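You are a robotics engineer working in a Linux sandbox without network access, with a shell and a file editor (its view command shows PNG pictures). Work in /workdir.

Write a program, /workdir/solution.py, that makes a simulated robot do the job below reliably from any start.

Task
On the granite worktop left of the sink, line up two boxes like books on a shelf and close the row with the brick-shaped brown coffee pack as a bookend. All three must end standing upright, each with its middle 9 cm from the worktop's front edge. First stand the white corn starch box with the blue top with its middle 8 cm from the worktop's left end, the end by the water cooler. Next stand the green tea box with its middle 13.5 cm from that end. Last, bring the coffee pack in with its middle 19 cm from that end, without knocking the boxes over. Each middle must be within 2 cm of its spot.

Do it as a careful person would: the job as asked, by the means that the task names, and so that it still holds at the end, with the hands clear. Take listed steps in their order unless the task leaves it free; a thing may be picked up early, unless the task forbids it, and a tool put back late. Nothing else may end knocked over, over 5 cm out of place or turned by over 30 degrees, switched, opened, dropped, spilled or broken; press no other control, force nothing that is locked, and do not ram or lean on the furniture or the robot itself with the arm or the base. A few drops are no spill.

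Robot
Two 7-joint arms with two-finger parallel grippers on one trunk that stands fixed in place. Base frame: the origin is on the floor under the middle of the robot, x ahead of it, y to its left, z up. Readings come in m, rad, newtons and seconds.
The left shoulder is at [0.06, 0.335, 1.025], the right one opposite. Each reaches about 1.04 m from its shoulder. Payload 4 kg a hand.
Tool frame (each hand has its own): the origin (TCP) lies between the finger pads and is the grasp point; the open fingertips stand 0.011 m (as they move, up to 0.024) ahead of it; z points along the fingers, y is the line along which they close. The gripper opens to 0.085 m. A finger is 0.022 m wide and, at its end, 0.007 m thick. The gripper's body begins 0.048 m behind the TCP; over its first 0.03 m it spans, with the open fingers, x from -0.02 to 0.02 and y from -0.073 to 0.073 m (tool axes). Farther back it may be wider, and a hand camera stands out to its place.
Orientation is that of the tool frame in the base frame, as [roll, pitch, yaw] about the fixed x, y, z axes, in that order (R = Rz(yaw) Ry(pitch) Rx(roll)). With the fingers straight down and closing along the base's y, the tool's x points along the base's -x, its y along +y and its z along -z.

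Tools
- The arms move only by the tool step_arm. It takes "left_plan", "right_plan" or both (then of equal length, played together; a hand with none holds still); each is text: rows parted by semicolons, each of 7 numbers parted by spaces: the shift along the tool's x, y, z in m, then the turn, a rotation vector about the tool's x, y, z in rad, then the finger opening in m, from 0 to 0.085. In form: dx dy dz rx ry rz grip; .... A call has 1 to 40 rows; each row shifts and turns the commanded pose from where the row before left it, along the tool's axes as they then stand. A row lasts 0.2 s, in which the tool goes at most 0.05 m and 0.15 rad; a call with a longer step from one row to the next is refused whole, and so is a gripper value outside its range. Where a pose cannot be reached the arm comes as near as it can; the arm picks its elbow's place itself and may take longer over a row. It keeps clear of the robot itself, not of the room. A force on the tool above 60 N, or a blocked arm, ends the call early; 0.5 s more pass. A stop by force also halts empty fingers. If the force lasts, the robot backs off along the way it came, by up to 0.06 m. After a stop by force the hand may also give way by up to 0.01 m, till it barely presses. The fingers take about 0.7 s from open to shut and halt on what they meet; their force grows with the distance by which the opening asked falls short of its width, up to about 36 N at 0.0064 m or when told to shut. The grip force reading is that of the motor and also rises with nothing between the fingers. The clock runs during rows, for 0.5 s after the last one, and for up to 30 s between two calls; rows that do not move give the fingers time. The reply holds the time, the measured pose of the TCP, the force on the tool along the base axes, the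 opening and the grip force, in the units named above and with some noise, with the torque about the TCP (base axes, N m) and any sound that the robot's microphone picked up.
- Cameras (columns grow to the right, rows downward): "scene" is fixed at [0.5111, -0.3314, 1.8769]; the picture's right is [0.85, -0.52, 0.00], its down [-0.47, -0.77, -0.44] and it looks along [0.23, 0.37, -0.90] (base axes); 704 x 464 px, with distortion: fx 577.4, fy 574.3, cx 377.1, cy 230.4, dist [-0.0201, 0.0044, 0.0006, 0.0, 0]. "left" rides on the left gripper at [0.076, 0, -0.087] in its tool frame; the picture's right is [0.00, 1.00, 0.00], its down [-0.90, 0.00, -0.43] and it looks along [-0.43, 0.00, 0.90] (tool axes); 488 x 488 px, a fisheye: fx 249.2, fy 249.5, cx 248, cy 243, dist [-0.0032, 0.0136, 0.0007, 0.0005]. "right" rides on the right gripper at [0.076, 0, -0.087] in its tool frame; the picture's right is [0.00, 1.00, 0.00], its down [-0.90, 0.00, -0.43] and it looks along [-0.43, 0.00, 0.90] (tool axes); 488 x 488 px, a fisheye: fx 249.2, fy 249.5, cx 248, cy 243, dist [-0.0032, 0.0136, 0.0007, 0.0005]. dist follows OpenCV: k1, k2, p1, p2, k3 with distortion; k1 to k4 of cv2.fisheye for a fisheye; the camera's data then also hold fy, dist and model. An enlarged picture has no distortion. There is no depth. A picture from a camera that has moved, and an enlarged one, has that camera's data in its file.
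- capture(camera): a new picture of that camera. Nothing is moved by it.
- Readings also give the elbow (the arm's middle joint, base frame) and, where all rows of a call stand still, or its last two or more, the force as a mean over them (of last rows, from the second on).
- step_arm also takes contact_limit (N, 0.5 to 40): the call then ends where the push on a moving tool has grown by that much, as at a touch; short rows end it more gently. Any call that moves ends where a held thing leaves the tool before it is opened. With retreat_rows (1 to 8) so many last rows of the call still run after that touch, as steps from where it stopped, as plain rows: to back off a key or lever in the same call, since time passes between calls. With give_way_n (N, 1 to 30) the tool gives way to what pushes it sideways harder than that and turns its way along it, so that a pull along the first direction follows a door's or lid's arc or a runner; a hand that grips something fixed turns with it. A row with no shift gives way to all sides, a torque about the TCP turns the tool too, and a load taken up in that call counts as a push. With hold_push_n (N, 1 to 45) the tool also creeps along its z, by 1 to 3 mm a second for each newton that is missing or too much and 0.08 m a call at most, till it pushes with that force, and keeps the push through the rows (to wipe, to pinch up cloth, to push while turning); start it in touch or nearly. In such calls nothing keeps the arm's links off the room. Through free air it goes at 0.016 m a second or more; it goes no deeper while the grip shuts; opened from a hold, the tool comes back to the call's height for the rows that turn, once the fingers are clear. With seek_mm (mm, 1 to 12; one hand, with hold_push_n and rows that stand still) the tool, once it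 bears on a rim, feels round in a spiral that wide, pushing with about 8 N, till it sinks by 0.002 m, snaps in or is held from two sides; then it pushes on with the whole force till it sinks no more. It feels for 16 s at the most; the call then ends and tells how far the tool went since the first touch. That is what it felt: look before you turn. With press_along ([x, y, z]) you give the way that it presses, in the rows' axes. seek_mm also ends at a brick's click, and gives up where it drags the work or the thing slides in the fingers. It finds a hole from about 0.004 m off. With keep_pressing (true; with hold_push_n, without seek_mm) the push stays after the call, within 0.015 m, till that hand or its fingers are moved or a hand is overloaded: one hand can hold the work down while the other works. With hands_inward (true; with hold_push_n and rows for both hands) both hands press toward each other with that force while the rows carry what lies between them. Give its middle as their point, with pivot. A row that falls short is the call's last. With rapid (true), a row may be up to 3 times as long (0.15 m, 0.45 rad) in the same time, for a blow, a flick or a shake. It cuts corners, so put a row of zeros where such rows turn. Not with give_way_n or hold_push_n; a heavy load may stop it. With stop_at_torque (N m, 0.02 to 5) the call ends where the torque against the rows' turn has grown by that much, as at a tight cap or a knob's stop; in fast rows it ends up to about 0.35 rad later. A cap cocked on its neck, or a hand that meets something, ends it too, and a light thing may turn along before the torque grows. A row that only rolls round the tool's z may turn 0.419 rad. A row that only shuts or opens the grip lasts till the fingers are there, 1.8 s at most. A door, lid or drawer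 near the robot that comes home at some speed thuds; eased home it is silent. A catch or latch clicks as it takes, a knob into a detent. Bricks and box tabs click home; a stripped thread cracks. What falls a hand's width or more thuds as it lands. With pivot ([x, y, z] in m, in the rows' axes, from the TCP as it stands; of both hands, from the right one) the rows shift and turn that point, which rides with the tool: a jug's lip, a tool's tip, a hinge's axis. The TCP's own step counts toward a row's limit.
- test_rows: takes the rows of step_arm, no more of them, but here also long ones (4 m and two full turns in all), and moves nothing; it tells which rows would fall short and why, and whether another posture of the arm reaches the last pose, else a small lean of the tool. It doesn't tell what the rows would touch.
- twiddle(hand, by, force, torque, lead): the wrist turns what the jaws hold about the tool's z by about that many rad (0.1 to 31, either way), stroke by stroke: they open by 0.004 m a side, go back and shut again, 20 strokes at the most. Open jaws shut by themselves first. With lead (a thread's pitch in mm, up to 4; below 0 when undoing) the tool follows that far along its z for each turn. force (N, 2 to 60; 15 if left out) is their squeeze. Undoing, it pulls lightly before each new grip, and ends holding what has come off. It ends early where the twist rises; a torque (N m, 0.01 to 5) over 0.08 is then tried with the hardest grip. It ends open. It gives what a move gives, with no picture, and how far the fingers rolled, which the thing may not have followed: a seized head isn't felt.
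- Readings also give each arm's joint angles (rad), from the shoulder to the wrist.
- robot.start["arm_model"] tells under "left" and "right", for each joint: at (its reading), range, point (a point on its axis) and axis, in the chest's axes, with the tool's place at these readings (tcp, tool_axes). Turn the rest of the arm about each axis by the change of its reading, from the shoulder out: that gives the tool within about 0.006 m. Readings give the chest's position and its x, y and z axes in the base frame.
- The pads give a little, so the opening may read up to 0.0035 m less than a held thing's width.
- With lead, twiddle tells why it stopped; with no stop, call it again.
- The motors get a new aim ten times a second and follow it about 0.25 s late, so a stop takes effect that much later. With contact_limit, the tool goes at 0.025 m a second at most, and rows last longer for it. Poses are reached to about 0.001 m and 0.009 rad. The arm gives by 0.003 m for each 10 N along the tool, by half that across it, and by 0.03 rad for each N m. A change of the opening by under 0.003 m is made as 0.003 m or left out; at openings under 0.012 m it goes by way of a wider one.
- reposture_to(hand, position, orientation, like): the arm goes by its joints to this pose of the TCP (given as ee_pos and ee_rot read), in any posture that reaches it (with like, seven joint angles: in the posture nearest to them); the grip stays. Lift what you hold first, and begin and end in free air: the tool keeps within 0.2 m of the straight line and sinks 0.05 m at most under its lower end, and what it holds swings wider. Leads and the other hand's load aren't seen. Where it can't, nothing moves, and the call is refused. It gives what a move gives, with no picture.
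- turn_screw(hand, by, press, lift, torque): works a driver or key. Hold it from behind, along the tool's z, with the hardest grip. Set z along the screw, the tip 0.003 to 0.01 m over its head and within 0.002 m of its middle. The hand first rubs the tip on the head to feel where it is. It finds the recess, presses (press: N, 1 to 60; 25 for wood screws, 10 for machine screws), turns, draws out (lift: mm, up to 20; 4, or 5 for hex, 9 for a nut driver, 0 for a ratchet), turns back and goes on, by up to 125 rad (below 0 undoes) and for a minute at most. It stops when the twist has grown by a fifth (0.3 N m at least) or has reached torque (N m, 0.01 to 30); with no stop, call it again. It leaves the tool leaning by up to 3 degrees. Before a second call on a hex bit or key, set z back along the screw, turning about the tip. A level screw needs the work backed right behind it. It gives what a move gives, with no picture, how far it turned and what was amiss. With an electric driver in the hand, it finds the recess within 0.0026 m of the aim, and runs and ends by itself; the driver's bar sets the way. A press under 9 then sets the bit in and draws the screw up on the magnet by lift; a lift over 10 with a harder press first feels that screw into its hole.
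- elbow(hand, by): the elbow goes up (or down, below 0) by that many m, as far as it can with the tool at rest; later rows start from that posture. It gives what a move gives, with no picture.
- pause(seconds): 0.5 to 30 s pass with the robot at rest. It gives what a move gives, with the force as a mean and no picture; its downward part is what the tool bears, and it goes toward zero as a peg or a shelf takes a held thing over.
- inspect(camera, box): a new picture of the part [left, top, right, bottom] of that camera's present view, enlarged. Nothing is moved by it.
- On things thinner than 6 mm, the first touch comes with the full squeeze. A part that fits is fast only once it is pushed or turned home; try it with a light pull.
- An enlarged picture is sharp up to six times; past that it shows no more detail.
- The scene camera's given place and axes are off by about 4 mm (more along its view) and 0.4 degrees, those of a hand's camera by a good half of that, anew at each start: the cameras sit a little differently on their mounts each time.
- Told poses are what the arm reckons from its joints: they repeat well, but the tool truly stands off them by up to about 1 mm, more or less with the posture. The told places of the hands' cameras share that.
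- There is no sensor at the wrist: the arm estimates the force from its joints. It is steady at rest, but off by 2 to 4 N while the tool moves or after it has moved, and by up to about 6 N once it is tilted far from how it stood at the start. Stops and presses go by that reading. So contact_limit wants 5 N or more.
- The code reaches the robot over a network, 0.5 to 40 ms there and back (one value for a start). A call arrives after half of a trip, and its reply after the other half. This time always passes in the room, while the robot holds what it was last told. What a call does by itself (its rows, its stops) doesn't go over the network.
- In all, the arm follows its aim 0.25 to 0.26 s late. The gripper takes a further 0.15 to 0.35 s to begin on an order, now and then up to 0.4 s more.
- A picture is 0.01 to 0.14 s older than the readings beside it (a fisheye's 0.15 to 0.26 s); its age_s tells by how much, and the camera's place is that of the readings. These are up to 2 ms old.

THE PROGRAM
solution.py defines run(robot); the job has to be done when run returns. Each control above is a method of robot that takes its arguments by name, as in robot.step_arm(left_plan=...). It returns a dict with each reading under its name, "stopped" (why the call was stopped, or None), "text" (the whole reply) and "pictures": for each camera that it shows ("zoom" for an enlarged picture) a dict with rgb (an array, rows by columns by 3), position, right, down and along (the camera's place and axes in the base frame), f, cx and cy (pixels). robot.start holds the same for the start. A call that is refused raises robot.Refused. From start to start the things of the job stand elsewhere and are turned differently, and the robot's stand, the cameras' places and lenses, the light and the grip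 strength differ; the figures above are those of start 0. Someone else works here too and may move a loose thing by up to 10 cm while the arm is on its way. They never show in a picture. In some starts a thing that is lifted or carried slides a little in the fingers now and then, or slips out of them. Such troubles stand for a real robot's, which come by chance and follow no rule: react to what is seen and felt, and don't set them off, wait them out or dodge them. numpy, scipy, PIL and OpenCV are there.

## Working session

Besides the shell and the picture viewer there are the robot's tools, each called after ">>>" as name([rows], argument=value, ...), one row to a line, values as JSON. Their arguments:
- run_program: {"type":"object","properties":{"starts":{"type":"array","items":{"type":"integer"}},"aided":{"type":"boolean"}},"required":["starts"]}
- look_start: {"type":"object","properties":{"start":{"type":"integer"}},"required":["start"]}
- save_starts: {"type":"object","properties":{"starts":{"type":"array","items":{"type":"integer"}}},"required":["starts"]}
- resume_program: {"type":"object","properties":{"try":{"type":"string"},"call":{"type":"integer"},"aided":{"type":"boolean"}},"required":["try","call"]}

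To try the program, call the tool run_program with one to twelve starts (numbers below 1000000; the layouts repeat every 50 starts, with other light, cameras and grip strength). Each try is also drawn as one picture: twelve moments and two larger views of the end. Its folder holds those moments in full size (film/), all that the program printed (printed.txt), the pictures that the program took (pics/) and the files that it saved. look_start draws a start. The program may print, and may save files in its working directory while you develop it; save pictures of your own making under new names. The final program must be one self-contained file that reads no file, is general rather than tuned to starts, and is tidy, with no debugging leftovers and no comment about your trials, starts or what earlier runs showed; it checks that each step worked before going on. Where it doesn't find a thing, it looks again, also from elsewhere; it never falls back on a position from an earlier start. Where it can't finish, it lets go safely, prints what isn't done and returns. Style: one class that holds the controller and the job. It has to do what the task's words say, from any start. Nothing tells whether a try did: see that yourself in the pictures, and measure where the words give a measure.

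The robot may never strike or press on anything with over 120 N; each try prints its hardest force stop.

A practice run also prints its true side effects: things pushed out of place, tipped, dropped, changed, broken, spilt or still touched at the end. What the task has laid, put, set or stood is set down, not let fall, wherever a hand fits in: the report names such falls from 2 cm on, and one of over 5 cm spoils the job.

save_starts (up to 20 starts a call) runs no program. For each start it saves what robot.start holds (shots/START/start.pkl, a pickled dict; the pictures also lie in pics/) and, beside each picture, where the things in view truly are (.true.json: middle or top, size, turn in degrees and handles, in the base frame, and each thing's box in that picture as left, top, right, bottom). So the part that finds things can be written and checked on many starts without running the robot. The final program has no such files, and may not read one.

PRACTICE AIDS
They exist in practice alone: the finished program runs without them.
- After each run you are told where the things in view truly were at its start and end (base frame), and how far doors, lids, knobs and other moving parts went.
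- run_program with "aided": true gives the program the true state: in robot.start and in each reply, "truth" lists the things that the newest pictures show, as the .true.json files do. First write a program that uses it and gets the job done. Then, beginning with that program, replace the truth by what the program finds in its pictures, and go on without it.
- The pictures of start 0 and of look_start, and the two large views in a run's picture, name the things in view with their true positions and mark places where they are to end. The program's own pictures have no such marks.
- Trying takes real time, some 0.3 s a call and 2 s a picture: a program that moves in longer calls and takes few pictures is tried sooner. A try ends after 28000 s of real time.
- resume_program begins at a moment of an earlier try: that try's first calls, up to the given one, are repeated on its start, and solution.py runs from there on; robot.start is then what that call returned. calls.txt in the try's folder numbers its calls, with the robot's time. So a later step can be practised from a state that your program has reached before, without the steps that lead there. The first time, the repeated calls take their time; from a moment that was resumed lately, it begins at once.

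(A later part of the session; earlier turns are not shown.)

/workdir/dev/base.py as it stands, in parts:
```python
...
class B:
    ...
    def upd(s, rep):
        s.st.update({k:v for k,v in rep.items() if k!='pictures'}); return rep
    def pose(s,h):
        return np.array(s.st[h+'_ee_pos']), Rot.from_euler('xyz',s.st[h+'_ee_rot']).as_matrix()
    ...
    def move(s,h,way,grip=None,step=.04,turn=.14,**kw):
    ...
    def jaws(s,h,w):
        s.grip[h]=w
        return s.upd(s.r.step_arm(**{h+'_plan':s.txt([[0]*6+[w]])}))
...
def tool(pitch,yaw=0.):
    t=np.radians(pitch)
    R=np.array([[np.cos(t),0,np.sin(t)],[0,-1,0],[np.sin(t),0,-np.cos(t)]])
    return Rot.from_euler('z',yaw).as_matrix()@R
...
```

>>> run_program(starts=[0,1,3], aided=true)

```text
start 0: the program ran to its end; ended at 106 s after 68 calls; force stops 0; side effects: none; picture: runs/004_start0/film.png
truly, at the start (base frame, m): corn starch box middle [0.818, 0.001, 0.97], turned 0.0 degrees; granite worktop left end top [0.83, -0.02, 0.9], turned -90.0 degrees; mate tea box middle [0.806, -0.094, 0.96], turned 0.0 degrees; coffee pack middle [0.724, -0.283, 0.967], turned 0.0 degrees
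truly, at the end (base frame, m): corn starch box middle [0.772, 0.23, 0.97], turned 0.0 degrees; granite worktop left end top [0.83, -0.02, 0.9], turned -90.0 degrees; mate tea box middle [0.771, 0.174, 0.96], turned 0.0 degrees; coffee pack middle [0.771, 0.12, 0.967], turned 0.0 degrees
truly, parts that move: sandwich toaster switch turns from -10 (shut) to 10 (open) degrees: -10 at the start, -10 to -10 on the way, -10 at the end; sandwich toaster lid turns from 0 (shut) to 96 (open) degrees: -0 at the start, -0 to -0 on the way, -0 at the end; sink cabinet top drawer slides from 0 (shut) to 360 (open) mm: 0 at the start, 0 to 0 on the way, 0 at the end; sink cabinet second drawer slides from 0 (shut) to 360 (open) mm: 0 at the start, 0 to 0 on the way, 0 at the end
83.8 err [ 0.0008 -0.0005 -0.0002] [-0.     0.     0.007] [0.124, 0.679, -0.012, 2.239, -0.134, -1.349, 0.038] [3.3, -1.6, -3.1] 0.0475 9.4
   look lifted coffee pack [('corn s', [0.772, 0.23, 0.97], 0.0, 0), ('mate t', [0.771, 0.159, 0.96], 0.0, 0), ('coffee', [0.725, -0.283, 0.979], 0.0, 0), ('steel ', [0.965, -0.01, 0.984], -90.0, 0)]
[3.3, -1.7, -3.2]
right t=91.6 err [ 0.0005  0.0007 -0.0002] [-0.    -0.    -0.005] [0.773, 0.97, -0.138, 1.379, -0.969, -1.148, 0.707] [2.1, -1.4, -4.2] 0.0475 9.6
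   look carried coffee pack [('corn s', [0.772, 0.23, 0.97], 0.0, 0), ('mate t', [0.771, 0.159, 0.96], 0.0, 0), ('coffee', [0.77, 0.097, 0.979], -1.0, 0), ('white ', [0.93, 0.2, 0.91], -90.0, 0), ('steel ', [0.965, -0.01, 0.984], -90.0, 0)]
right t=94.7 err [ 0.0002 -0.0001  0.0001] [-0.004 -0.003  0.002] [0.808, 1.021, -0.136, 1.29, -0.991, -1.147, 0.754] [3.4, -1.9, -4.2] 0.0475 9.5
   look pushed [('corn s', [0.772, 0.23, 0.97], 0.0, 0), ('mate t', [0.771, 0.175, 0.96], 0.0, 0), ('coffee', [0.77, 0.126, 0.971], 0.0, 0), ('white ', [0.93, 0.2, 0.91], -90.0, 0), ('steel ', [0.965, -0.01, 0.984], -90.0, 0)]
right t=95.7 err [ 0.0002 -0.0001 -0.0007] [0.007 0.002 0.002] [0.789, 1.012, -0.159, 1.309, -0.977, -1.154, 0.738] [3.9, -2.5, -2.0] 0.0475 9.8
right t=97.4 err [0.0004 0.0004 0.0021] [-0.    -0.    -0.003] [0.796, 1.025, -0.155, 1.299, -0.984, -1.162, 0.749] [3.3, -1.9, -0.7] 0.0475 9.5
   look down coffee pack [('corn s', [0.772, 0.23, 0.97], 0.0, 0), ('mate t', [0.771, 0.174, 0.96], 0.0, 0), ('coffee', [0.771, 0.12, 0.968], 0.0, 0), ('white ', [0.93, 0.2, 0.91], -90.0, 0), ('steel ', [0.965, -0.01, 0.984], -90.0, 0)]
open 0.0536 0.0 [2.4, -1.5, -0.7]
right t=100.3 err [-0.0005 -0.0004 -0.0006] [-0.    -0.     0.004] [0.789, 0.946, -0.161, 1.3, -1.014, -1.119, 0.819] [3.5, -1.9, -1.1] 0.0536 0.1
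right t=102.4 err [-0.0005  0.0007 -0.0001] [-0.006 -0.002 -0.002] [0.661, 0.876, -0.654, 0.564, -1.904, -1.306, 2.122] [2.7, -1.3, 0.3] 0.0853 0.1
   look after coffee pack [('corn s', [0.772, 0.23, 0.97], 0.0, 0), ('mate t', [0.771, 0.174, 0.96], 0.0, 0), ('coffee', [0.771, 0.12, 0.967], 0.0, 0), ('steel ', [0.965, -0.01, 0.984], -90.0, 0), ('white ', [0.93, 0.2, 0.91], -90.0, 0)]
right t=106.2 err [ 0.0007  0.0007 -0.0009] [ 0.007 -0.002 -0.006] [0.173, -0.227, 0.127, 1.854, -3.061, -0.728, 3.06] [2.7, -0.4, -1.0] 0.0853 0.0
   look end [('corn s', [0.772, 0.23, 0.97], 0.0, 0), ('mate t', [0.771, 0.174, 0.96], 0.0, 0), ('coffee', [0.771, 0.12, 0.967], 0.0, 0)]

start 1: the program ran to its end; ended at 125 s after 75 calls; force stops 0; side effects: none; picture: runs/004_start1/film.png
truly, at the start (base frame, m): corn starch box middle [0.787, 0.007, 0.97], turned 0.0 degrees; granite worktop left end top [0.83, -0.07, 0.9], turned -90.0 degrees; mate tea box middle [0.868, -0.099, 0.96], turned 0.0 degrees; coffee pack middle [0.816, -0.233, 0.967], turned 0.0 degrees
truly, at the end (base frame, m): corn starch box middle [0.77, 0.179, 0.97], turned 0.0 degrees; granite worktop left end top [0.83, -0.07, 0.9], turned -90.0 degrees; mate tea box middle [0.867, -0.099, 0.96], turned 2.0 degrees; coffee pack middle [0.786, -0.232, 0.967], turned -1.0 degrees
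truly, parts that move: sink cabinet top drawer slides from 0 (shut) to 360 (open) mm: 0 at the start, 0 to 0 on the way, 0 at the end; sandwich toaster switch turns from -10 (shut) to 10 (open) degrees: -10 at the start, -10 to -10 on the way, -10 at the end; sandwich toaster lid turns from 0 (shut) to 96 (open) degrees: -0 at the start, -0 to -0 on the way, -0 at the end; sink cabinet second drawer slides from 0 (shut) to 360 (open) mm: 0 at the start, 0 to 0 on the way, 0 at the end
, [0.77, 0.179, 0.97], 0.0, 0), ('mate t', [0.867, -0.099, 0.96], 2.0, 0), ('coffee', [0.815, -0.233, 0.973], 0.0, 2), ('steel ', [0.965, -0.06, 0.984], -90.0, 0), ('white ', [0.93, 0.15, 0.91], -90.0, 0)]
[0.8, 5.1, -2.9]
STOP stopped in row 6 (right hand): the held thing left the tool; the commanded pose is now the measured one
right t=98.8 err [-0.0006 -0.263   0.0007] [-0.001 -0.002  0.002] [2.663, -1.185, 1.936, 2.077, 2.997, 1.489, -2.061] [0.5, 3.7, -1.3] 0.046 0.1
   look carried coffee pack [('corn s', [0.77, 0.179, 0.97], 0.0, 0), ('mate t', [0.867, -0.099, 0.96], 2.0, 0), ('coffee', [0.786, -0.232, 0.967], -1.0, 0), ('steel ', [0.965, -0.06, 0.984], -90.0, 0), ('white ', [0.93, 0.15, 0.91], -90.0, 0)]
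right t=113.1 err [-1.000e-04 -1.139e-01  2.600e-03] [-0.001 -0.     0.009] [3.063, -1.471, 1.674, 1.792, 3.051, 1.695, -1.691] [0.7, 4.1, -2.8] 0.046 0.1
   look pushed [('corn s', [0.77, 0.179, 0.97], 0.0, 0), ('mate t', [0.867, -0.099, 0.96], 2.0, 0), ('coffee', [0.786, -0.232, 0.967], -1.0, 0), ('steel ', [0.965, -0.06, 0.984], -90.0, 0), ('white ', [0.93, 0.15, 0.91], -90.0, 0)]
right t=114.1 err [-0.0003 -0.1058  0.0025] [-0.    -0.     0.018] [3.061, -1.471, 1.674, 1.794, 3.053, 1.686, -1.691] [1.3, 3.8, -2.2] 0.046 0.0
right t=118.7 err [ 0.001  -0.0998  0.0079] [-0.    -0.     0.034] [3.063, -1.473, 1.676, 1.787, 3.058, 1.665, -1.693] [0.7, 4.2, -1.2] 0.046 0.0
   look down coffee pack [('corn s', [0.77, 0.179, 0.97], 0.0, 0), ('mate t', [0.867, -0.099, 0.96], 2.0, 0), ('coffee', [0.786, -0.232, 0.967], -1.0, 0), ('steel ', [0.965, -0.06, 0.984], -90.0, 0), ('white ', [0.93, 0.15, 0.91], -90.0, 0)]
open 0.0526 0.1 [0.8, 4.1, -0.9]
right t=121.0 err [ 0.     -0.0019 -0.0275] [ 0.    -0.     0.032] [3.058, -1.489, 1.614, 1.789, 3.063, 1.669, -1.63] [1.8, 4.5, -2.2] 0.0526 0.1
right t=122.8 err [ 0.0083 -0.0014 -0.0346] [ 0.008 -0.204  0.013] [3.06, -0.981, 1.581, 1.482, 2.046, 1.433, -1.457] [2.2, 2.1, -0.6] 0.0846 0.0
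   look after coffee pack [('corn s', [0.77, 0.179, 0.97], 0.0, 0), ('mate t', [0.867, -0.099, 0.96], 2.0, 0), ('coffee', [0.786, -0.232, 0.967], -1.0, 0), ('steel ', [0.965, -0.06, 0.984], -90.0, 0), ('white ', [0.93, 0.15, 0.91], -90.0, 0)]
right t=125.4 err [-0.0003  0.0001  0.0002] [ 0.    -0.006  0.   ] [2.073, -0.895, 0.686, 1.868, 1.346, 1.707, -1.134] [2.9, 1.7, -1.8] 0.0846 0.0
   look end [('corn s', [0.77, 0.179, 0.97], 0.0, 0), ('mate t', [0.867, -0.099, 0.96], 2.0, 0), ('coffee', [0.786, -0.232, 0.967], -1.0, 0)]

start 3: the program ran to its end; ended at 106 s after 68 calls; force stops 0; side effects: none; picture: runs/004_start3/film.png
truly, at the start (base frame, m): corn starch box middle [0.771, 0.0, 0.97], turned 0.0 degrees; granite worktop left end top [0.78, -0.07, 0.9], turned -90.0 degrees; mate tea box middle [0.755, -0.118, 0.96], turned 0.0 degrees; coffee pack middle [0.758, -0.285, 0.967], turned 0.0 degrees
truly, at the end (base frame, m): corn starch box middle [0.721, 0.181, 0.97], turned 0.0 degrees; granite worktop left end top [0.78, -0.07, 0.9], turned -90.0 degrees; mate tea box middle [0.721, 0.124, 0.96], turned 0.0 degrees; coffee pack middle [0.721, 0.07, 0.967], turned 0.0 degrees
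truly, parts that move: sink cabinet top drawer slides from 0 (shut) to 360 (open) mm: 0 at the start, 0 to 0 on the way, 0 at the end; sandwich toaster switch turns from -10 (shut) to 10 (open) degrees: -10 at the start, -10 to -10 on the way, -10 at the end; sandwich toaster lid turns from 0 (shut) to 96 (open) degrees: -0 at the start, -0 to -0 on the way, -0 at the end; sink cabinet second drawer slides from 0 (shut) to 360 (open) mm: 0 at the start, 0 to 0 on the way, 0 at the end
ight t=83.5 err [ 0.0004  0.     -0.0001] [0.001 0.004 0.008] [-0.07, 0.723, -0.255, 2.126, -0.122, -1.276, 0.202] [-0.7, 1.5, 2.8] 0.0476 10.7
   look lifted coffee pack [('corn s', [0.721, 0.181, 0.97], 0.0, 0), ('mate t', [0.721, 0.109, 0.96], 0.0, 0), ('coffee', [0.759, -0.285, 0.98], 1.0, 0), ('steel ', [0.915, -0.06, 0.984], -90.0, 0)]
[-0.8, 1.6, 2.8]
right t=91.1 err [0.0017 0.0011 0.0014] [-0.    -0.    -0.004] [0.59, 0.909, -0.436, 1.655, -0.822, -1.4, 0.681] [-0.2, 2.2, 1.5] 0.0476 10.1
   look carried coffee pack [('corn s', [0.721, 0.181, 0.97], 0.0, 0), ('mate t', [0.721, 0.109, 0.96], 0.0, 0), ('coffee', [0.723, 0.047, 0.981], 0.0, 0), ('white ', [0.88, 0.15, 0.91], -90.0, 0), ('steel ', [0.915, -0.06, 0.984], -90.0, 0)]
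right t=94.5 err [ 0.0002 -0.0008  0.0001] [ 0.     0.    -0.005] [0.641, 0.955, -0.429, 1.576, -0.846, -1.403, 0.712] [-0.6, -1.2, 2.7] 0.0476 11.0
   look pushed [('corn s', [0.721, 0.181, 0.97], 0.0, 0), ('mate t', [0.721, 0.124, 0.96], 0.0, 0), ('coffee', [0.721, 0.075, 0.972], 0.0, 0), ('white ', [0.88, 0.15, 0.91], -90.0, 0), ('steel ', [0.915, -0.06, 0.984], -90.0, 0)]
right t=95.5 err [-0.0002  0.0002 -0.0003] [0.001 0.001 0.006] [0.628, 0.946, -0.428, 1.602, -0.833, -1.398, 0.696] [0.6, 1.7, 2.6] 0.0476 10.6
right t=97.2 err [-0.0004 -0.0001  0.0015] [-0.     0.    -0.001] [0.635, 0.956, -0.422, 1.595, -0.834, -1.41, 0.693] [-0.6, 0.8, 5.3] 0.0476 10.6
   look down coffee pack [('corn s', [0.721, 0.181, 0.97], 0.0, 0), ('mate t', [0.721, 0.124, 0.96], 0.0, 0), ('coffee', [0.721, 0.07, 0.968], 0.0, 0), ('white ', [0.88, 0.15, 0.91], -90.0, 0), ('steel ', [0.915, -0.06, 0.984], -90.0, 0)]
open 0.0536 0.1 [0.6, 1.3, 4.9]
right t=99.9 err [0.     0.0001 0.0001] [ 0.    -0.001 -0.003] [0.618, 0.874, -0.454, 1.583, -0.874, -1.365, 0.777] [-0.2, 0.8, 3.3] 0.0536 0.1
right t=101.7 err [ 0.0006  0.0008 -0.0001] [0.002 0.001 0.005] [0.463, 0.696, -0.834, 1.005, -1.834, -1.271, 1.897] [1.1, 1.5, 2.3] 0.0852 0.1
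   look after coffee pack [('corn s', [0.721, 0.181, 0.97], 0.0, 0), ('mate t', [0.721, 0.124, 0.96], 0.0, 0), ('coffee', [0.721, 0.07, 0.967], 0.0, 0), ('steel ', [0.915, -0.06, 0.984], -90.0, 0), ('white ', [0.88, 0.15, 0.91], -90.0, 0)]
right t=105.4 err [-0.0005  0.0004  0.0023] [-0.    -0.001 -0.003] [0.138, -0.229, 0.098, 1.841, -3.07, -0.744, 3.072] [0.1, 1.7, 1.6] 0.0852 0.2
   look end [('corn s', [0.721, 0.181, 0.97], 0.0, 0), ('mate t', [0.721, 0.124, 0.96], 0.0, 0), ('coffee', [0.721, 0.07, 0.967], 0.0, 0)]
```

```bash
cd /workdir; sed -e "s/, ('steel.*//; s/, ('white.*//" runs/004_start1/printed.txt | cut -c1-190
```

```text
left t=5.7 err [ 0.0002  0.0003 -0.0002] [0.    0.005 0.   ] [0.339, -0.236, 0.251, 1.847, 0.159, 0.749, -0.143] [1.0, 0.5, -2.1] 0.085 0.1
right t=11.2 err [ 0.0004 -0.0004  0.002 ] [-0.004 -0.002  0.006] [1.367, -0.478, 0.791, 1.859, 0.84, 1.004, -0.745] [1.8, 2.4, -2.1] 0.085 0.1
left t=12.9 err [ 0.     -0.0011  0.0022] [ 0.003 -0.007 -0.   ] [0.375, 0.443, 0.187, 1.141, 0.021, 1.131, -0.229] [-1.2, 0.7, 0.7] 0.085 0.2
   look corner [('corn s', [0.787, 0.007, 0.97], 0.0, 0), ('mate t', [0.868, -0.099, 0.96], 0.0, 0), ('coffee', [0.816, -0.233, 0.967], 0.0, 0)
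left t=14.7 err [ 0.0003  0.001  -0.0009] [-0.     0.004  0.002] [0.824, 0.562, 0.353, 1.068, 0.36, 0.819, -0.744] [2.5, 0.4, 0.1] 0.085 0.2
   look far corn starch box [('corn s', [0.787, 0.007, 0.97], 0.0, 0), ('mate t', [0.868, -0.099, 0.96], 0.0, 0), ('coffee', [0.816, -0.233, 0.967], 0.0, 0)
left t=16.1 err [-0.0001 -0.0007  0.0003] [-0.008  0.    -0.002] [1.009, 0.675, 0.653, 1.368, 0.52, 0.346, -1.079] [2.1, -1.1, -0.6] 0.0605 0.0
   look near corn starch box [('corn s', [0.787, 0.007, 0.97], 0.0, 0), ('mate t', [0.868, -0.099, 0.96], 0.0, 0), ('coffee', [0.816, -0.233, 0.967], 0.0, 0)
left t=19.6 err [ 0.0004  0.0008 -0.0009] [ 0.001 -0.004 -0.001] [1.079, 0.799, 0.785, 1.47, 0.515, 0.178, -1.197] [0.7, 0.0, -0.8] 0.0605 0.0
   look open corn starch box [('corn s', [0.787, 0.007, 0.97], 0.0, 0), ('mate t', [0.868, -0.099, 0.96], 0.0, 0), ('coffee', [0.816, -0.233, 0.967], 0.0, 0)
grip 0.0398 10.9 [0.0, 0.0, -0.4]
left t=22.6 err [ 0.     -0.0003  0.0001] [ 0.003  0.002 -0.   ] [1.063, 0.771, 0.752, 1.447, 0.517, 0.218, -1.168] [1.3, 0.0, -2.0] 0.0398 11.5
   look lifted corn starch box [('corn s', [0.787, 0.006, 0.983], 0.0, 0), ('mate t', [0.868, -0.099, 0.96], 0.0, 0), ('coffee', [0.816, -0.233, 0.967], 0.0, 0)
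[1.3, 0.0, -2.0]
left t=26.6 err [-0.0007  0.0002  0.0005] [0.002 0.003 0.003] [0.976, 0.627, 0.862, 1.777, 0.581, -0.098, -1.082] [1.8, -0.7, -1.6] 0.0398 11.0
   look carried corn starch box [('corn s', [0.769, 0.15, 0.983], 0.0, 0), ('mate t', [0.868, -0.099, 0.96], 0.0, 0), ('coffee', [0.816, -0.233, 0.967], 0.0, 0)
left t=28.9 err [ 0.0006 -0.0001 -0.0004] [-0.     0.    -0.003] [0.915, 0.604, 0.853, 1.817, 0.6, -0.162, -1.054] [1.8, -0.3, -3.3] 0.0398 11.4
left t=32.3 err [ 0.0007 -0.0003  0.0011] [ 0.002 -0.002 -0.001] [0.939, 0.648, 0.902, 1.834, 0.616, -0.213, -1.103] [0.8, -0.4, 0.7] 0.0398 10.9
   look down corn starch box [('corn s', [0.77, 0.179, 0.97], 0.0, 0), ('mate t', [0.868, -0.099, 0.96], 0.0, 0), ('coffee', [0.816, -0.233, 0.967], 0.0, 0)
open 0.0452 0.1 [1.9, 1.1, -1.2]
left t=36.3 err [-0.0001 -0.0002 -0.0001] [ 0.002 -0.002 -0.001] [0.85, 0.49, 0.728, 1.749, 0.702, -0.01, -1.065] [1.1, 1.1, -0.9] 0.0452 0.1
left t=37.7 err [ 0.0006  0.0003 -0.0001] [-0.001  0.004  0.004] [0.436, 0.309, 0.126, 1.44, 0.394, 0.595, -0.574] [-0.5, -0.2, -1.2] 0.085 0.1
   look after corn starch box [('corn s', [0.77, 0.179, 0.97], 0.0, 0), ('mate t', [0.868, -0.099, 0.96], 0.0, 0), ('coffee', [0.816, -0.233, 0.967], 0.0, 0)
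left t=40.5 err [0.0008 0.0009 0.0002] [-0.005 -0.004 -0.002] [0.284, -0.236, 0.218, 1.852, 0.122, 0.733, -0.108] [1.8, -0.3, -0.9] 0.085 0.1
right t=44.3 err [0.     0.0004 0.0001] [ 0.006  0.002 -0.002] [3.061, -0.904, 1.738, 0.979, 1.613, 1.265, -0.949] [2.2, 1.9, -0.9] 0.085 0.1
   look far mate tea box [('corn s', [0.77, 0.179, 0.97], 0.0, 0), ('mate t', [0.868, -0.099, 0.96], 0.0, 0), ('coffee', [0.816, -0.233, 0.967], 0.0, 0)
right t=45.8 err [ 0.0004 -0.0004  0.0001] [-0.004 -0.003  0.006] [2.972, -0.99, 1.93, 1.445, 2.231, 1.047, -1.634] [0.4, 2.2, -0.9] 0.0706 0.1
   look near mate tea box [('corn s', [0.77, 0.179, 0.97], 0.0, 0), ('mate t', [0.868, -0.099, 0.96], 0.0, 0), ('coffee', [0.816, -0.233, 0.967], 0.0, 0)
right t=50.3 err [-0.0009 -0.0001  0.    ] [-0.002  0.005 -0.007] [2.99, -1.126, 1.995, 1.527, 2.416, 1.107, -1.806] [1.0, 2.6, 0.9] 0.0698 0.0
   look open mate tea box [('corn s', [0.77, 0.179, 0.97], 0.0, 0), ('mate t', [0.868, -0.099, 0.96], 0.0, 0), ('coffee', [0.816, -0.233, 0.967], 0.0, 0)
grip 0.048 0.0 [1.1, 2.6, 0.2]
STOP stopped in row 1 (right hand): the held thing left the tool; the commanded pose is now the measured one
right t=53.2 err [-0.0003 -0.0003 -0.0084] [-0.001  0.004 -0.004] [2.988, -1.121, 1.991, 1.524, 2.41, 1.105, -1.801] [1.3, 2.7, -1.1] 0.048 0.1
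   look lifted mate tea box [('corn s', [0.77, 0.179, 0.97], 0.0, 0), ('mate t', [0.868, -0.099, 0.96], 0.0, 0), ('coffee', [0.816, -0.233, 0.967], 0.0, 0)
[1.4, 2.7, -1.3]
right t=57.3 err [ 0.0003 -0.1154  0.    ] [ 0.001  0.004 -0.002] [3.061, -1.33, 1.6, 1.723, 2.552, 1.606, -1.653] [0.7, 2.7, -1.0] 0.048 0.0
   look carried mate tea box [('corn s', [0.77, 0.179, 0.97], 0.0, 0), ('mate t', [0.867, -0.099, 0.96], 2.0, 0), ('coffee', [0.816, -0.233, 0.967], 0.0, 0)
right t=58.1 err [ 1.000e-04 -1.452e-01  4.000e-04] [0.001 0.002 0.   ] [3.061, -1.314, 1.62, 1.724, 2.541, 1.593, -1.67] [1.0, 2.9, -1.3] 0.048 0.1
right t=81.0 err [ 0.0071 -0.1413  0.0067] [ 0.047  0.029 -0.005] [3.061, -1.3, 1.646, 1.695, 2.505, 1.538, -1.721] [1.6, 2.7, -1.0] 0.048 0.1
   look down mate tea box [('corn s', [0.77, 0.179, 0.97], 0.0, 0), ('mate t', [0.867, -0.099, 0.96], 2.0, 0), ('coffee', [0.816, -0.233, 0.967], 0.0, 0)
open 0.0554 0.1 [1.6, 2.7, -1.0]
right t=84.3 err [ 0.0001 -0.0026 -0.0232] [ 0.013  0.008 -0.005] [3.06, -1.189, 1.634, 1.655, 2.412, 1.513, -1.658] [2.0, 2.0, -2.4] 0.0554 0.1
right t=85.6 err [ 0.0141 -0.0021 -0.0546] [ 0.006 -0.164  0.   ] [3.061, -0.958, 1.653, 1.475, 1.983, 1.382, -1.48] [1.4, 1.8, -3.1] 0.085 0.0
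   look after mate tea box [('corn s', [0.77, 0.179, 0.97], 0.0, 0), ('mate t', [0.867, -0.099, 0.96], 2.0, 0), ('coffee', [0.816, -0.233, 0.967], 0.0, 0)
right t=87.4 err [-0.0001 -0.0006 -0.0002] [0.006 0.002 0.003] [2.625, -0.932, 1.405, 1.34, 1.665, 1.312, -0.958] [1.0, 2.5, -1.1] 0.085 0.1
   look far coffee pack [('corn s', [0.77, 0.179, 0.97], 0.0, 0), ('mate t', [0.867, -0.099, 0.96], 2.0, 0), ('coffee', [0.816, -0.233, 0.967], 0.0, 0)
right t=89.3 err [ 0.0002  0.001  -0.0009] [-0.     0.002 -0.001] [2.618, -1.115, 1.888, 1.92, 2.92, 1.274, -2.018] [1.0, 3.5, -0.4] 0.0679 0.1
   look near coffee pack [('corn s', [0.77, 0.179, 0.97], 0.0, 0), ('mate t', [0.867, -0.099, 0.96], 2.0, 0), ('coffee', [0.816, -0.233, 0.967], 0.0, 0)
right t=92.3 err [-0.0001  0.     -0.    ] [-0.004 -0.003 -0.002] [2.642, -1.23, 1.963, 1.937, 3.054, 1.353, -2.053] [0.6, 4.8, 1.3] 0.0679 0.2
   look open coffee pack [('corn s', [0.77, 0.179, 0.97], 0.0, 0), ('mate t', [0.867, -0.099, 0.96], 2.0, 0), ('coffee', [0.816, -0.233, 0.967], 0.0, 0)
grip 0.0476 11.8 [0.8, 5.0, -0.1]
right t=96.1 err [ 0.0008  0.0001 -0.0002] [ 0.002 -0.001 -0.001] [2.635, -1.211, 1.939, 1.936, 3.026, 1.337, -2.044] [0.7, 5.1, -2.9] 0.0476 11.9
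   look lifted coffee pack [('corn s', [0.77, 0.179, 0.97], 0.0, 0), ('mate t', [0.867, -0.099, 0.96], 2.0, 0), ('coffee', [0.815, -0.233, 0.973], 0.0, 2)
[0.8, 5.1, -2.9]
STOP stopped in row 6 (right hand): the held thing left the tool; the commanded pose is now the measured one
right t=98.8 err [-0.0006 -0.263   0.0007] [-0.001 -0.002  0.002] [2.663, -1.185, 1.936, 2.077, 2.997, 1.489, -2.061] [0.5, 3.7, -1.3] 0.046 0.1
   look carried coffee pack [('corn s', [0.77, 0.179, 0.97], 0.0, 0), ('mate t', [0.867, -0.099, 0.96], 2.0, 0), ('coffee', [0.786, -0.232, 0.967], -1.0, 0)
right t=113.1 err [-1.000e-04 -1.139e-01  2.600e-03] [-0.001 -0.     0.009] [3.063, -1.471, 1.674, 1.792, 3.051, 1.695, -1.691] [0.7, 4.1, -2.8] 0.046 0.1
   look pushed [('corn s', [0.77, 0.179, 0.97], 0.0, 0), ('mate t', [0.867, -0.099, 0.96], 2.0, 0), ('coffee', [0.786, -0.232, 0.967], -1.0, 0)
right t=114.1 err [-0.0003 -0.1058  0.0025] [-0.    -0.     0.018] [3.061, -1.471, 1.674, 1.794, 3.053, 1.686, -1.691] [1.3, 3.8, -2.2] 0.046 0.0
right t=118.7 err [ 0.001  -0.0998  0.0079] [-0.    -0.     0.034] [3.063, -1.473, 1.676, 1.787, 3.058, 1.665, -1.693] [0.7, 4.2, -1.2] 0.046 0.0
   look down coffee pack [('corn s', [0.77, 0.179, 0.97], 0.0, 0), ('mate t', [0.867, -0.099, 0.96], 2.0, 0), ('coffee', [0.786, -0.232, 0.967], -1.0, 0)
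open 0.0526 0.1 [0.8, 4.1, -0.9]
right t=121.0 err [ 0.     -0.0019 -0.0275] [ 0.    -0.     0.032] [3.058, -1.489, 1.614, 1.789, 3.063, 1.669, -1.63] [1.8, 4.5, -2.2] 0.0526 0.1
right t=122.8 err [ 0.0083 -0.0014 -0.0346] [ 0.008 -0.204  0.013] [3.06, -0.981, 1.581, 1.482, 2.046, 1.433, -1.457] [2.2, 2.1, -0.6] 0.0846 0.0
   look after coffee pack [('corn s', [0.77, 0.179, 0.97], 0.0, 0), ('mate t', [0.867, -0.099, 0.96], 2.0, 0), ('coffee', [0.786, -0.232, 0.967], -1.0, 0)
right t=125.4 err [-0.0003  0.0001  0.0002] [ 0.    -0.006  0.   ] [2.073, -0.895, 0.686, 1.868, 1.346, 1.707, -1.134] [2.9, 1.7, -1.8] 0.0846 0.0
   look end [('corn s', [0.77, 0.179, 0.97], 0.0, 0), ('mate t', [0.867, -0.099, 0.96], 2.0, 0), ('coffee', [0.786, -0.232, 0.967], -1.0, 0)]
```

View /workdir/runs/004_start1/film.png

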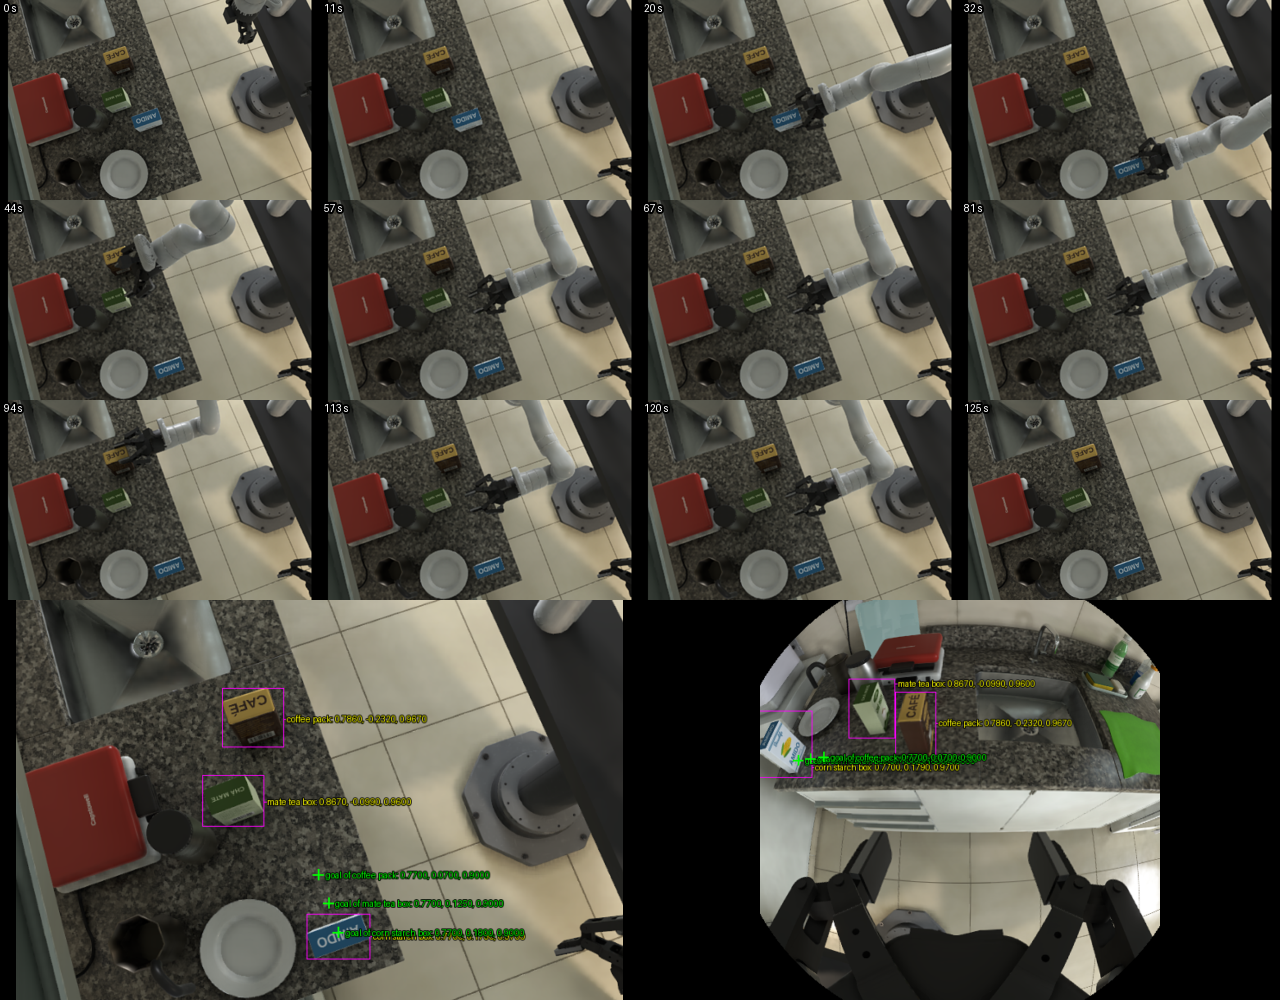

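```bash
cd /workdir; for s in 0 3; do grep -E "^grip|^open|look (lifted|carried|down)|STOP" runs/004_start$s/printed.txt | sed -e "s/, ('steel.*//; s/, ('white.*//" | cut -c1-190; done; grep -E "^right" runs/004_start0/printed.txt | cut -c1-150 | head -14
cat > dev/sheet.py <<'EOF'
import pickle,sys,cv2,numpy as np
log=pickle.load(open(sys.argv[1]+'/log.pkl','rb')); idx=[int(a) for a in sys.argv[2:]]
ims=[]
for i in idx:
    r=log[i]; p=list(r['pictures'].values())[0]; im=cv2.resize(p['rgb'][...,::-1].copy(),(488,488)); cv2.putText(im,f"{i} {r['tag']}",(5,20),0,.6,(0,255,255),2); ims.append(im)
while len(ims)%4: ims.append(ims[0]*0)
cv2.imwrite('/tmp/a.png',np.vstack([np.hstack(ims[k:k+4]) for k in range(0,len(ims),4)]))
EOF
python3 dev/sheet.py runs/004_start1 0 2 3 4 9 10 11 16 17 18 19 7
```

```text
grip 0.0396 7.3 [-0.4, -2.4, -1.8]
   look lifted corn starch box [('corn s', [0.818, 0.001, 0.982], 0.0, 0), ('mate t', [0.806, -0.094, 0.96], 0.0, 0), ('coffee', [0.724, -0.283, 0.967], 0.0, 0)
   look carried corn starch box [('corn s', [0.77, 0.199, 0.985], 0.0, 0), ('mate t', [0.806, -0.094, 0.96], 0.0, 0), ('coffee', [0.724, -0.283, 0.967], 0.0, 0)
   look down corn starch box [('corn s', [0.772, 0.23, 0.97], 0.0, 0), ('mate t', [0.806, -0.094, 0.96], 0.0, 0), ('coffee', [0.724, -0.283, 0.967], 0.0, 0)
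open 0.0454 0.1 [-0.1, -2.3, -2.3]
grip 0.0497 4.7 [2.7, -0.9, 0.3]
   look lifted mate tea box [('corn s', [0.772, 0.23, 0.97], 0.0, 0), ('mate t', [0.807, -0.093, 0.972], 0.0, 0), ('coffee', [0.724, -0.283, 0.967], 0.0, 0)
   look carried mate tea box [('corn s', [0.772, 0.23, 0.97], 0.0, 0), ('mate t', [0.772, 0.128, 0.971], 0.0, 1), ('coffee', [0.724, -0.283, 0.967], 0.0, 0)
   look down mate tea box [('corn s', [0.772, 0.23, 0.97], 0.0, 0), ('mate t', [0.771, 0.159, 0.96], 0.0, 0), ('coffee', [0.724, -0.283, 0.967], 0.0, 0)
open 0.0554 0.0 [2.3, -1.3, -0.7]
grip 0.0475 10.4 [3.5, -1.1, 1.0]
   look lifted coffee pack [('corn s', [0.772, 0.23, 0.97], 0.0, 0), ('mate t', [0.771, 0.159, 0.96], 0.0, 0), ('coffee', [0.725, -0.283, 0.979], 0.0, 0)
   look carried coffee pack [('corn s', [0.772, 0.23, 0.97], 0.0, 0), ('mate t', [0.771, 0.159, 0.96], 0.0, 0), ('coffee', [0.77, 0.097, 0.979], -1.0, 0)
   look down coffee pack [('corn s', [0.772, 0.23, 0.97], 0.0, 0), ('mate t', [0.771, 0.174, 0.96], 0.0, 0), ('coffee', [0.771, 0.12, 0.968], 0.0, 0)
open 0.0536 0.0 [2.4, -1.5, -0.7]
grip 0.0396 10.4 [2.3, 1.4, 0.7]
   look lifted corn starch box [('corn s', [0.77, 0.001, 0.982], 0.0, 0), ('mate t', [0.755, -0.118, 0.96], 0.0, 0), ('coffee', [0.758, -0.285, 0.967], 0.0, 0)
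   look carried corn starch box [('corn s', [0.721, 0.15, 0.982], -1.0, 0), ('mate t', [0.755, -0.118, 0.96], 0.0, 0), ('coffee', [0.758, -0.285, 0.967], 0.0, 0)
   look down corn starch box [('corn s', [0.721, 0.181, 0.97], 0.0, 0), ('mate t', [0.755, -0.118, 0.96], 0.0, 0), ('coffee', [0.758, -0.285, 0.967], 0.0, 0)
open 0.0452 0.2 [1.6, -0.8, -0.9]
grip 0.0496 8.2 [1.2, -0.3, 3.7]
   look lifted mate tea box [('corn s', [0.721, 0.181, 0.97], 0.0, 0), ('mate t', [0.755, -0.117, 0.972], 0.0, 0), ('coffee', [0.758, -0.285, 0.967], 0.0, 0)
   look carried mate tea box [('corn s', [0.721, 0.181, 0.97], 0.0, 0), ('mate t', [0.721, 0.078, 0.97], 0.0, 0), ('coffee', [0.758, -0.285, 0.967], 0.0, 0)
STOP stopped in row 14 (right hand): the force on the tool changed by as much as was asked; the commanded pose now lies on the row's line, as far along as the tool got
   look down mate tea box [('corn s', [0.721, 0.181, 0.97], 0.0, 0), ('mate t', [0.721, 0.109, 0.96], 0.0, 0), ('coffee', [0.758, -0.285, 0.967], 0.0, 0)
open 0.0552 0.1 [0.8, 0.8, 3.8]
grip 0.0476 10.9 [-1.1, 2.3, 5.7]
   look lifted coffee pack [('corn s', [0.721, 0.181, 0.97], 0.0, 0), ('mate t', [0.721, 0.109, 0.96], 0.0, 0), ('coffee', [0.759, -0.285, 0.98], 1.0, 0)
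   look carried coffee pack [('corn s', [0.721, 0.181, 0.97], 0.0, 0), ('mate t', [0.721, 0.109, 0.96], 0.0, 0), ('coffee', [0.723, 0.047, 0.981], 0.0, 0)
   look down coffee pack [('corn s', [0.721, 0.181, 0.97], 0.0, 0), ('mate t', [0.721, 0.124, 0.96], 0.0, 0), ('coffee', [0.721, 0.07, 0.968], 0.0, 0)
open 0.0536 0.1 [0.6, 1.3, 4.9]
right t=11.2 err [0.0003 0.     0.0008] [-0.003 -0.003  0.004] [1.332, -0.463, 0.782, 1.862, 0.813, 0.979, -0.728] [1.6, 0.0, -2.8] 0.0853 0.1
right t=46.5 err [ 0.0008 -0.0006 -0.0002] [ 0.007  0.004 -0.004] [0.977, 0.571, 0.925, 1.213, -0.291, 0.702, -0.213] [3.6, -1.9, 0.1] 0.0853 0.1
right t=47.9 err [-0.0001  0.0002  0.0005] [-0.003 -0.007  0.003] [1.061, 0.709, 0.916, 1.648, -0.389, -0.133, -0.213] [1.2, -0.3, -1.9] 0.0706 0.0
right t=52.4 err [-0.0004  0.     -0.0001] [0.001 0.004 0.001] [0.984, 0.833, 0.78, 1.73, -0.398, -0.339, -0.276] [2.1, -1.2, 0.2] 0.0698 0.2
right t=54.7 err [-0.0001  0.0009  0.    ] [0.001 0.005 0.001] [0.993, 0.813, 0.796, 1.717, -0.398, -0.307, -0.264] [3.1, -1.6, -1.1] 0.0497 5.1
right t=59.9 err [ 0.001   0.0001 -0.0005] [-0.005 -0.002  0.001] [1.405, 1.3, 1.442, 1.248, -0.773, 0.361, -0.529] [2.8, -0.8, -0.2] 0.0497 4.7
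right t=62.1 err [-0.0002 -0.0008 -0.0001] [ 0.002 -0.003  0.001] [1.398, 1.349, 1.503, 1.143, -0.759, 0.454, -0.625] [2.8, -1.3, -2.5] 0.0497 4.3
right t=65.4 err [-0.0001  0.0003  0.0021] [ 0.004 -0.003 -0.006] [1.398, 1.375, 1.51, 1.134, -0.759, 0.459, -0.656] [2.8, -0.7, 0.7] 0.0497 4.0
right t=69.1 err [ 0.0005 -0.0006  0.0006] [ 0.001 -0.     0.001] [1.377, 1.251, 1.545, 1.056, -0.728, 0.569, -0.586] [3.9, -0.6, -3.4] 0.0554 0.1
right t=70.5 err [-0.0002  0.0002  0.0002] [ 0.002  0.002 -0.002] [1.051, 1.0, 1.236, 0.363, -0.534, 1.285, -0.642] [2.3, -1.6, -1.0] 0.0853 0.1
right t=74.3 err [0.0025 0.002  0.0012] [-0.004  0.004  0.002] [1.007, 0.265, 1.138, 1.644, -0.485, 0.541, 0.318] [2.2, -0.8, -0.7] 0.0853 0.1
right t=78.4 err [-0.0007 -0.0011  0.0006] [ 0.    -0.001  0.002] [0.119, 0.552, -0.016, 2.225, -0.138, -1.211, 0.058] [3.9, -1.0, -0.2] 0.0684 0.0
right t=81.5 err [-0.0003 -0.0005  0.0003] [-0.     0.     0.002] [0.124, 0.716, -0.012, 2.244, -0.133, -1.393, 0.031] [3.5, -1.2, 0.9] 0.0684 0.1
right t=83.8 err [ 0.0008 -0.0005 -0.0002] [-0.     0.     0.007] [0.124, 0.679, -0.012, 2.239, -0.134, -1.349, 0.038] [3.3, -1.6, -3.1] 0.0475 9.4
```

View /tmp/a.png

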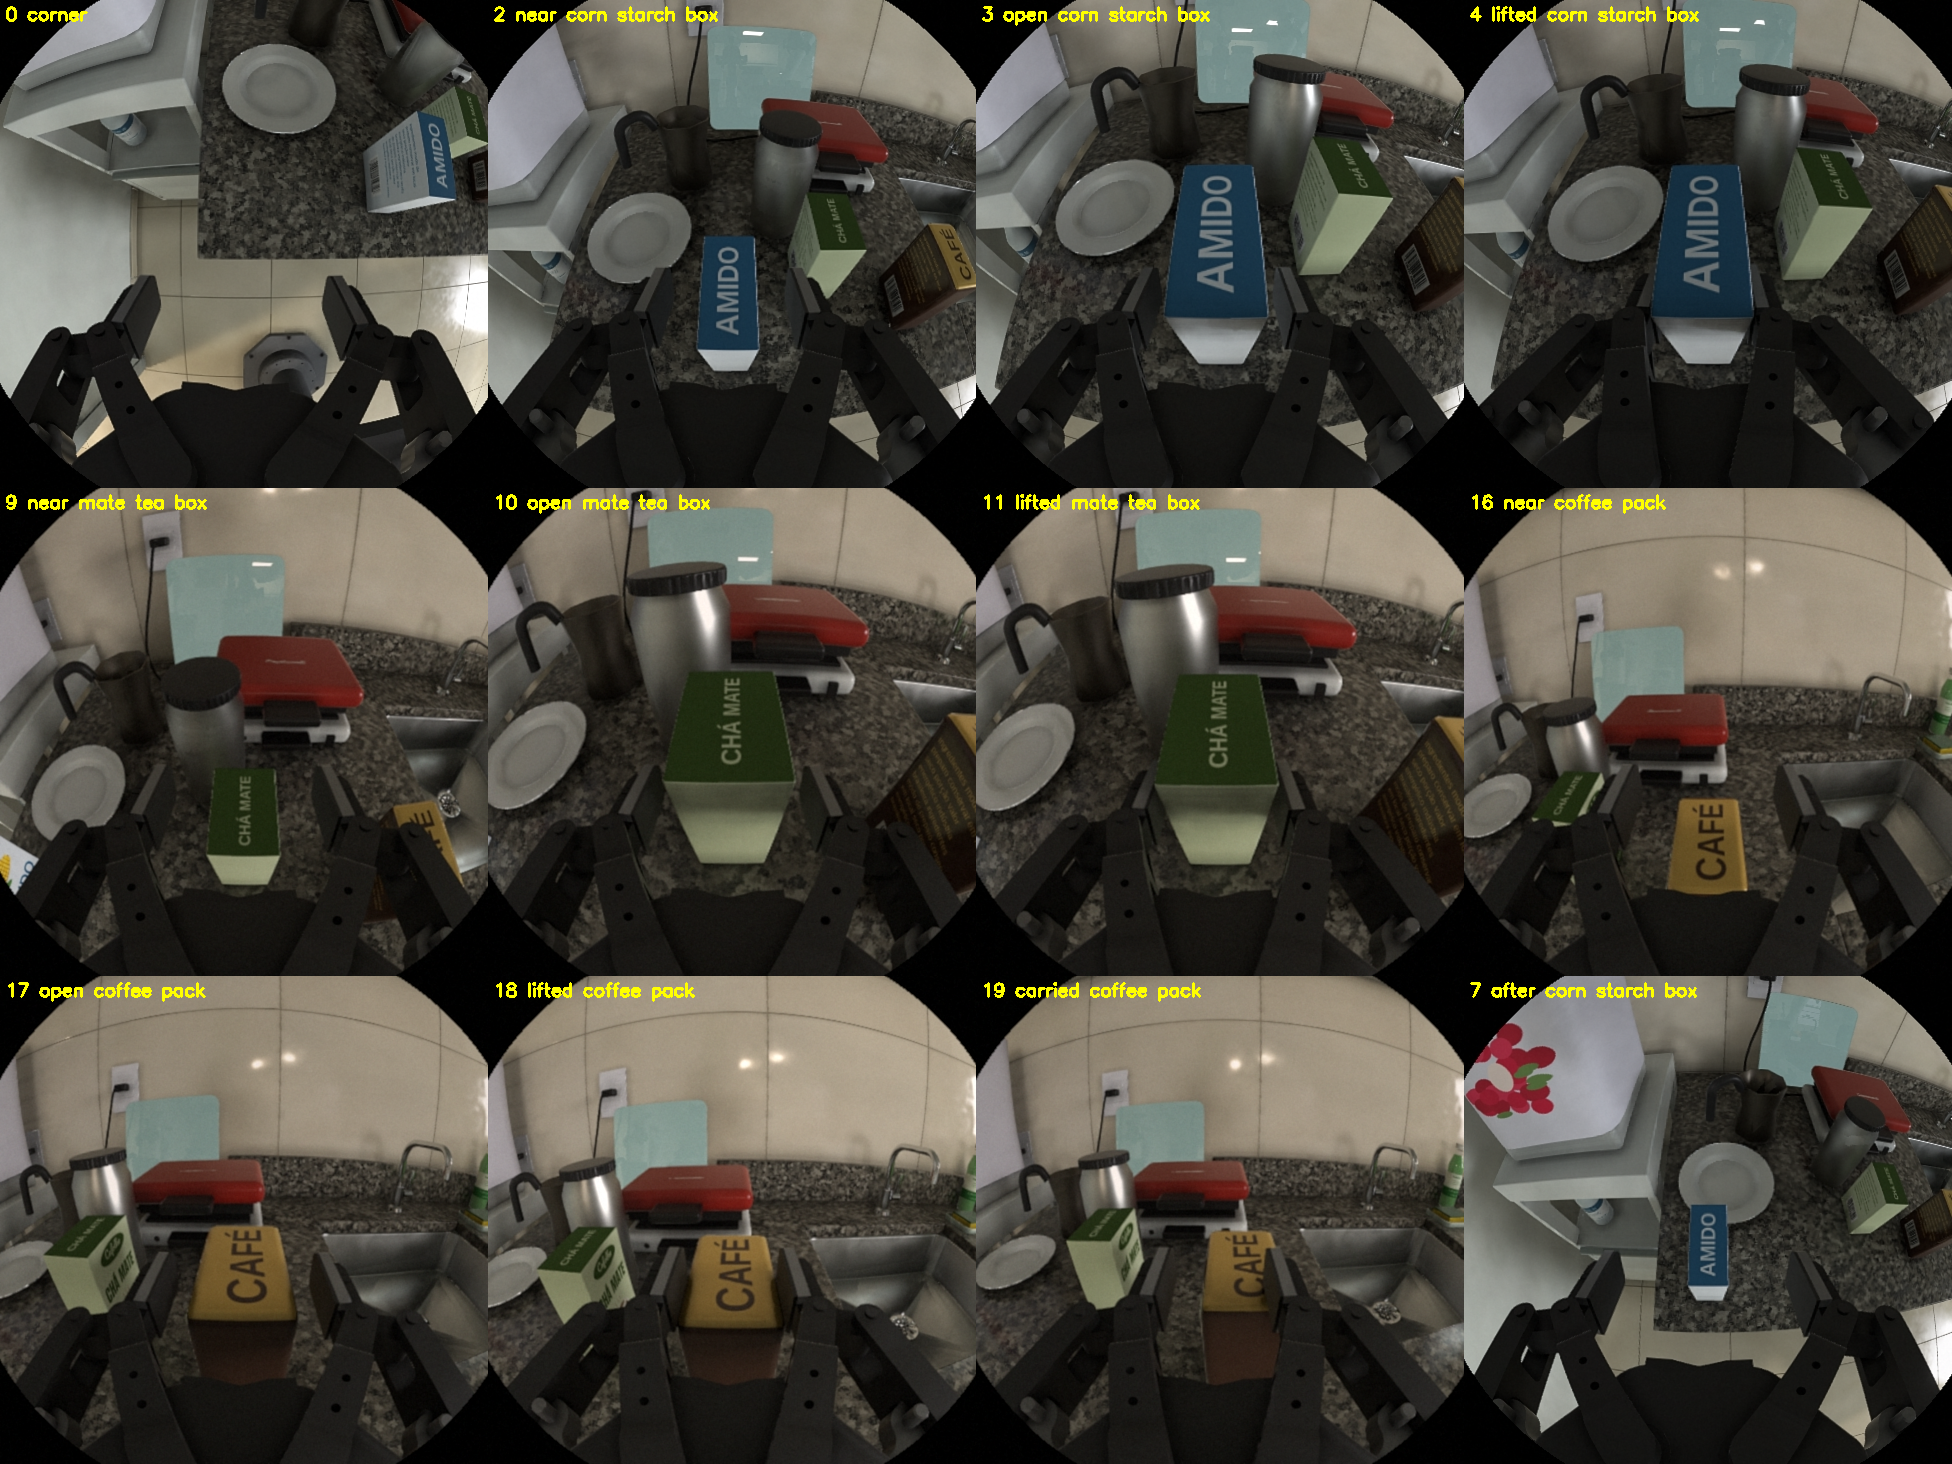

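```bash
cd /workdir; cat dev/base.py > solution.py; cat >> solution.py <<'EOF'
N=['corn starch box','mate tea box','coffee pack']
def run(robot):
    b=B(robot); T={}
    for t in robot.start['truth']: T[t['name']]=t
    w=T['granite worktop left end']['top']; F,L=w[0]-.15,w[1]+.33
    for h,sg in (('left',1),('right',-1)):
        rep=b.upd(robot.reposture_to(hand=h,position=[.6,sg*.36,1.13],orientation=list(Rot.from_matrix(tool(25)).as_euler('xyz')),like=[0,.27,0,1.37,0,1.05,0]))
        print(rep['time'],rep[h+'_joint angles'],rep[h+'_ee_pos'],rep['stopped'])
    h='left'
    R=tool(90)@Rot.from_euler('z',np.pi/2).as_matrix()
    b.move(h,[(np.array([F-.02,.17,1.05]),tool(90)),(np.array([F-.02,.17,1.0]),R)],grip=.055)
    for d in (.004,.012,.02,.025,.03,.035,.04,.05):
        x=F+d-.0203
        b.move(h,[(np.array([x,.17,.967]),R)],step=.02)
        b.move(h,[(np.array([x,.17,.93]),R)],step=.001,contact_limit=6)
        print('DEPTH',d,'thick',round(b.pose(h)[0][2]-.9-b.st['left_grip_width']/2,4),b.st['left_force'],b.st['left_grip_width'])
        b.move(h,[(np.array([x,.17,.967]),R)],step=.02)
    b.move(h,[(np.array([F-.02,.17,1.1]),tool(60))],grip=.085)
    for n,h,pitch,dz,dx in ((N[0],'left',60,-.025,.016),(N[1],'right',60,-.025,.016),(N[2],'right',45,-.022,.018)):
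        R=tool(pitch); sz=T[n]['size']; top=.9+sz[2]; c=T[n]['centre']; g=np.array([c[0]-sz[0]/2+dx,c[1],top+dz])
        b.move(h,[(np.r_[g[:2],1.1],R)],grip=sz[1]+.015)
        b.move(h,[(g,R)],step=.008)
        for sq in (.0,.003,.006,.009,.05):
            rep=b.jaws(h,max(0,sz[1]-sq)); print('SQ',n,sq,rep[h+'_grip_width'],rep[h+'_grasp_force'],rep['time'])
        b.move(h,[(g+[0,0,.012],R)],step=.004); print(robot.capture(camera=h)['truth'])
        b.move(h,[(g,R)],step=.002)
        b.jaws(h,sz[1]+.01)
        b.move(h,[(np.r_[g[:2],1.1],R)],step=.01)
        if h=='left': b.move(h,[(np.array([.6,.36,1.13]),tool(25))])
EOF
```

```text
(no output)
```

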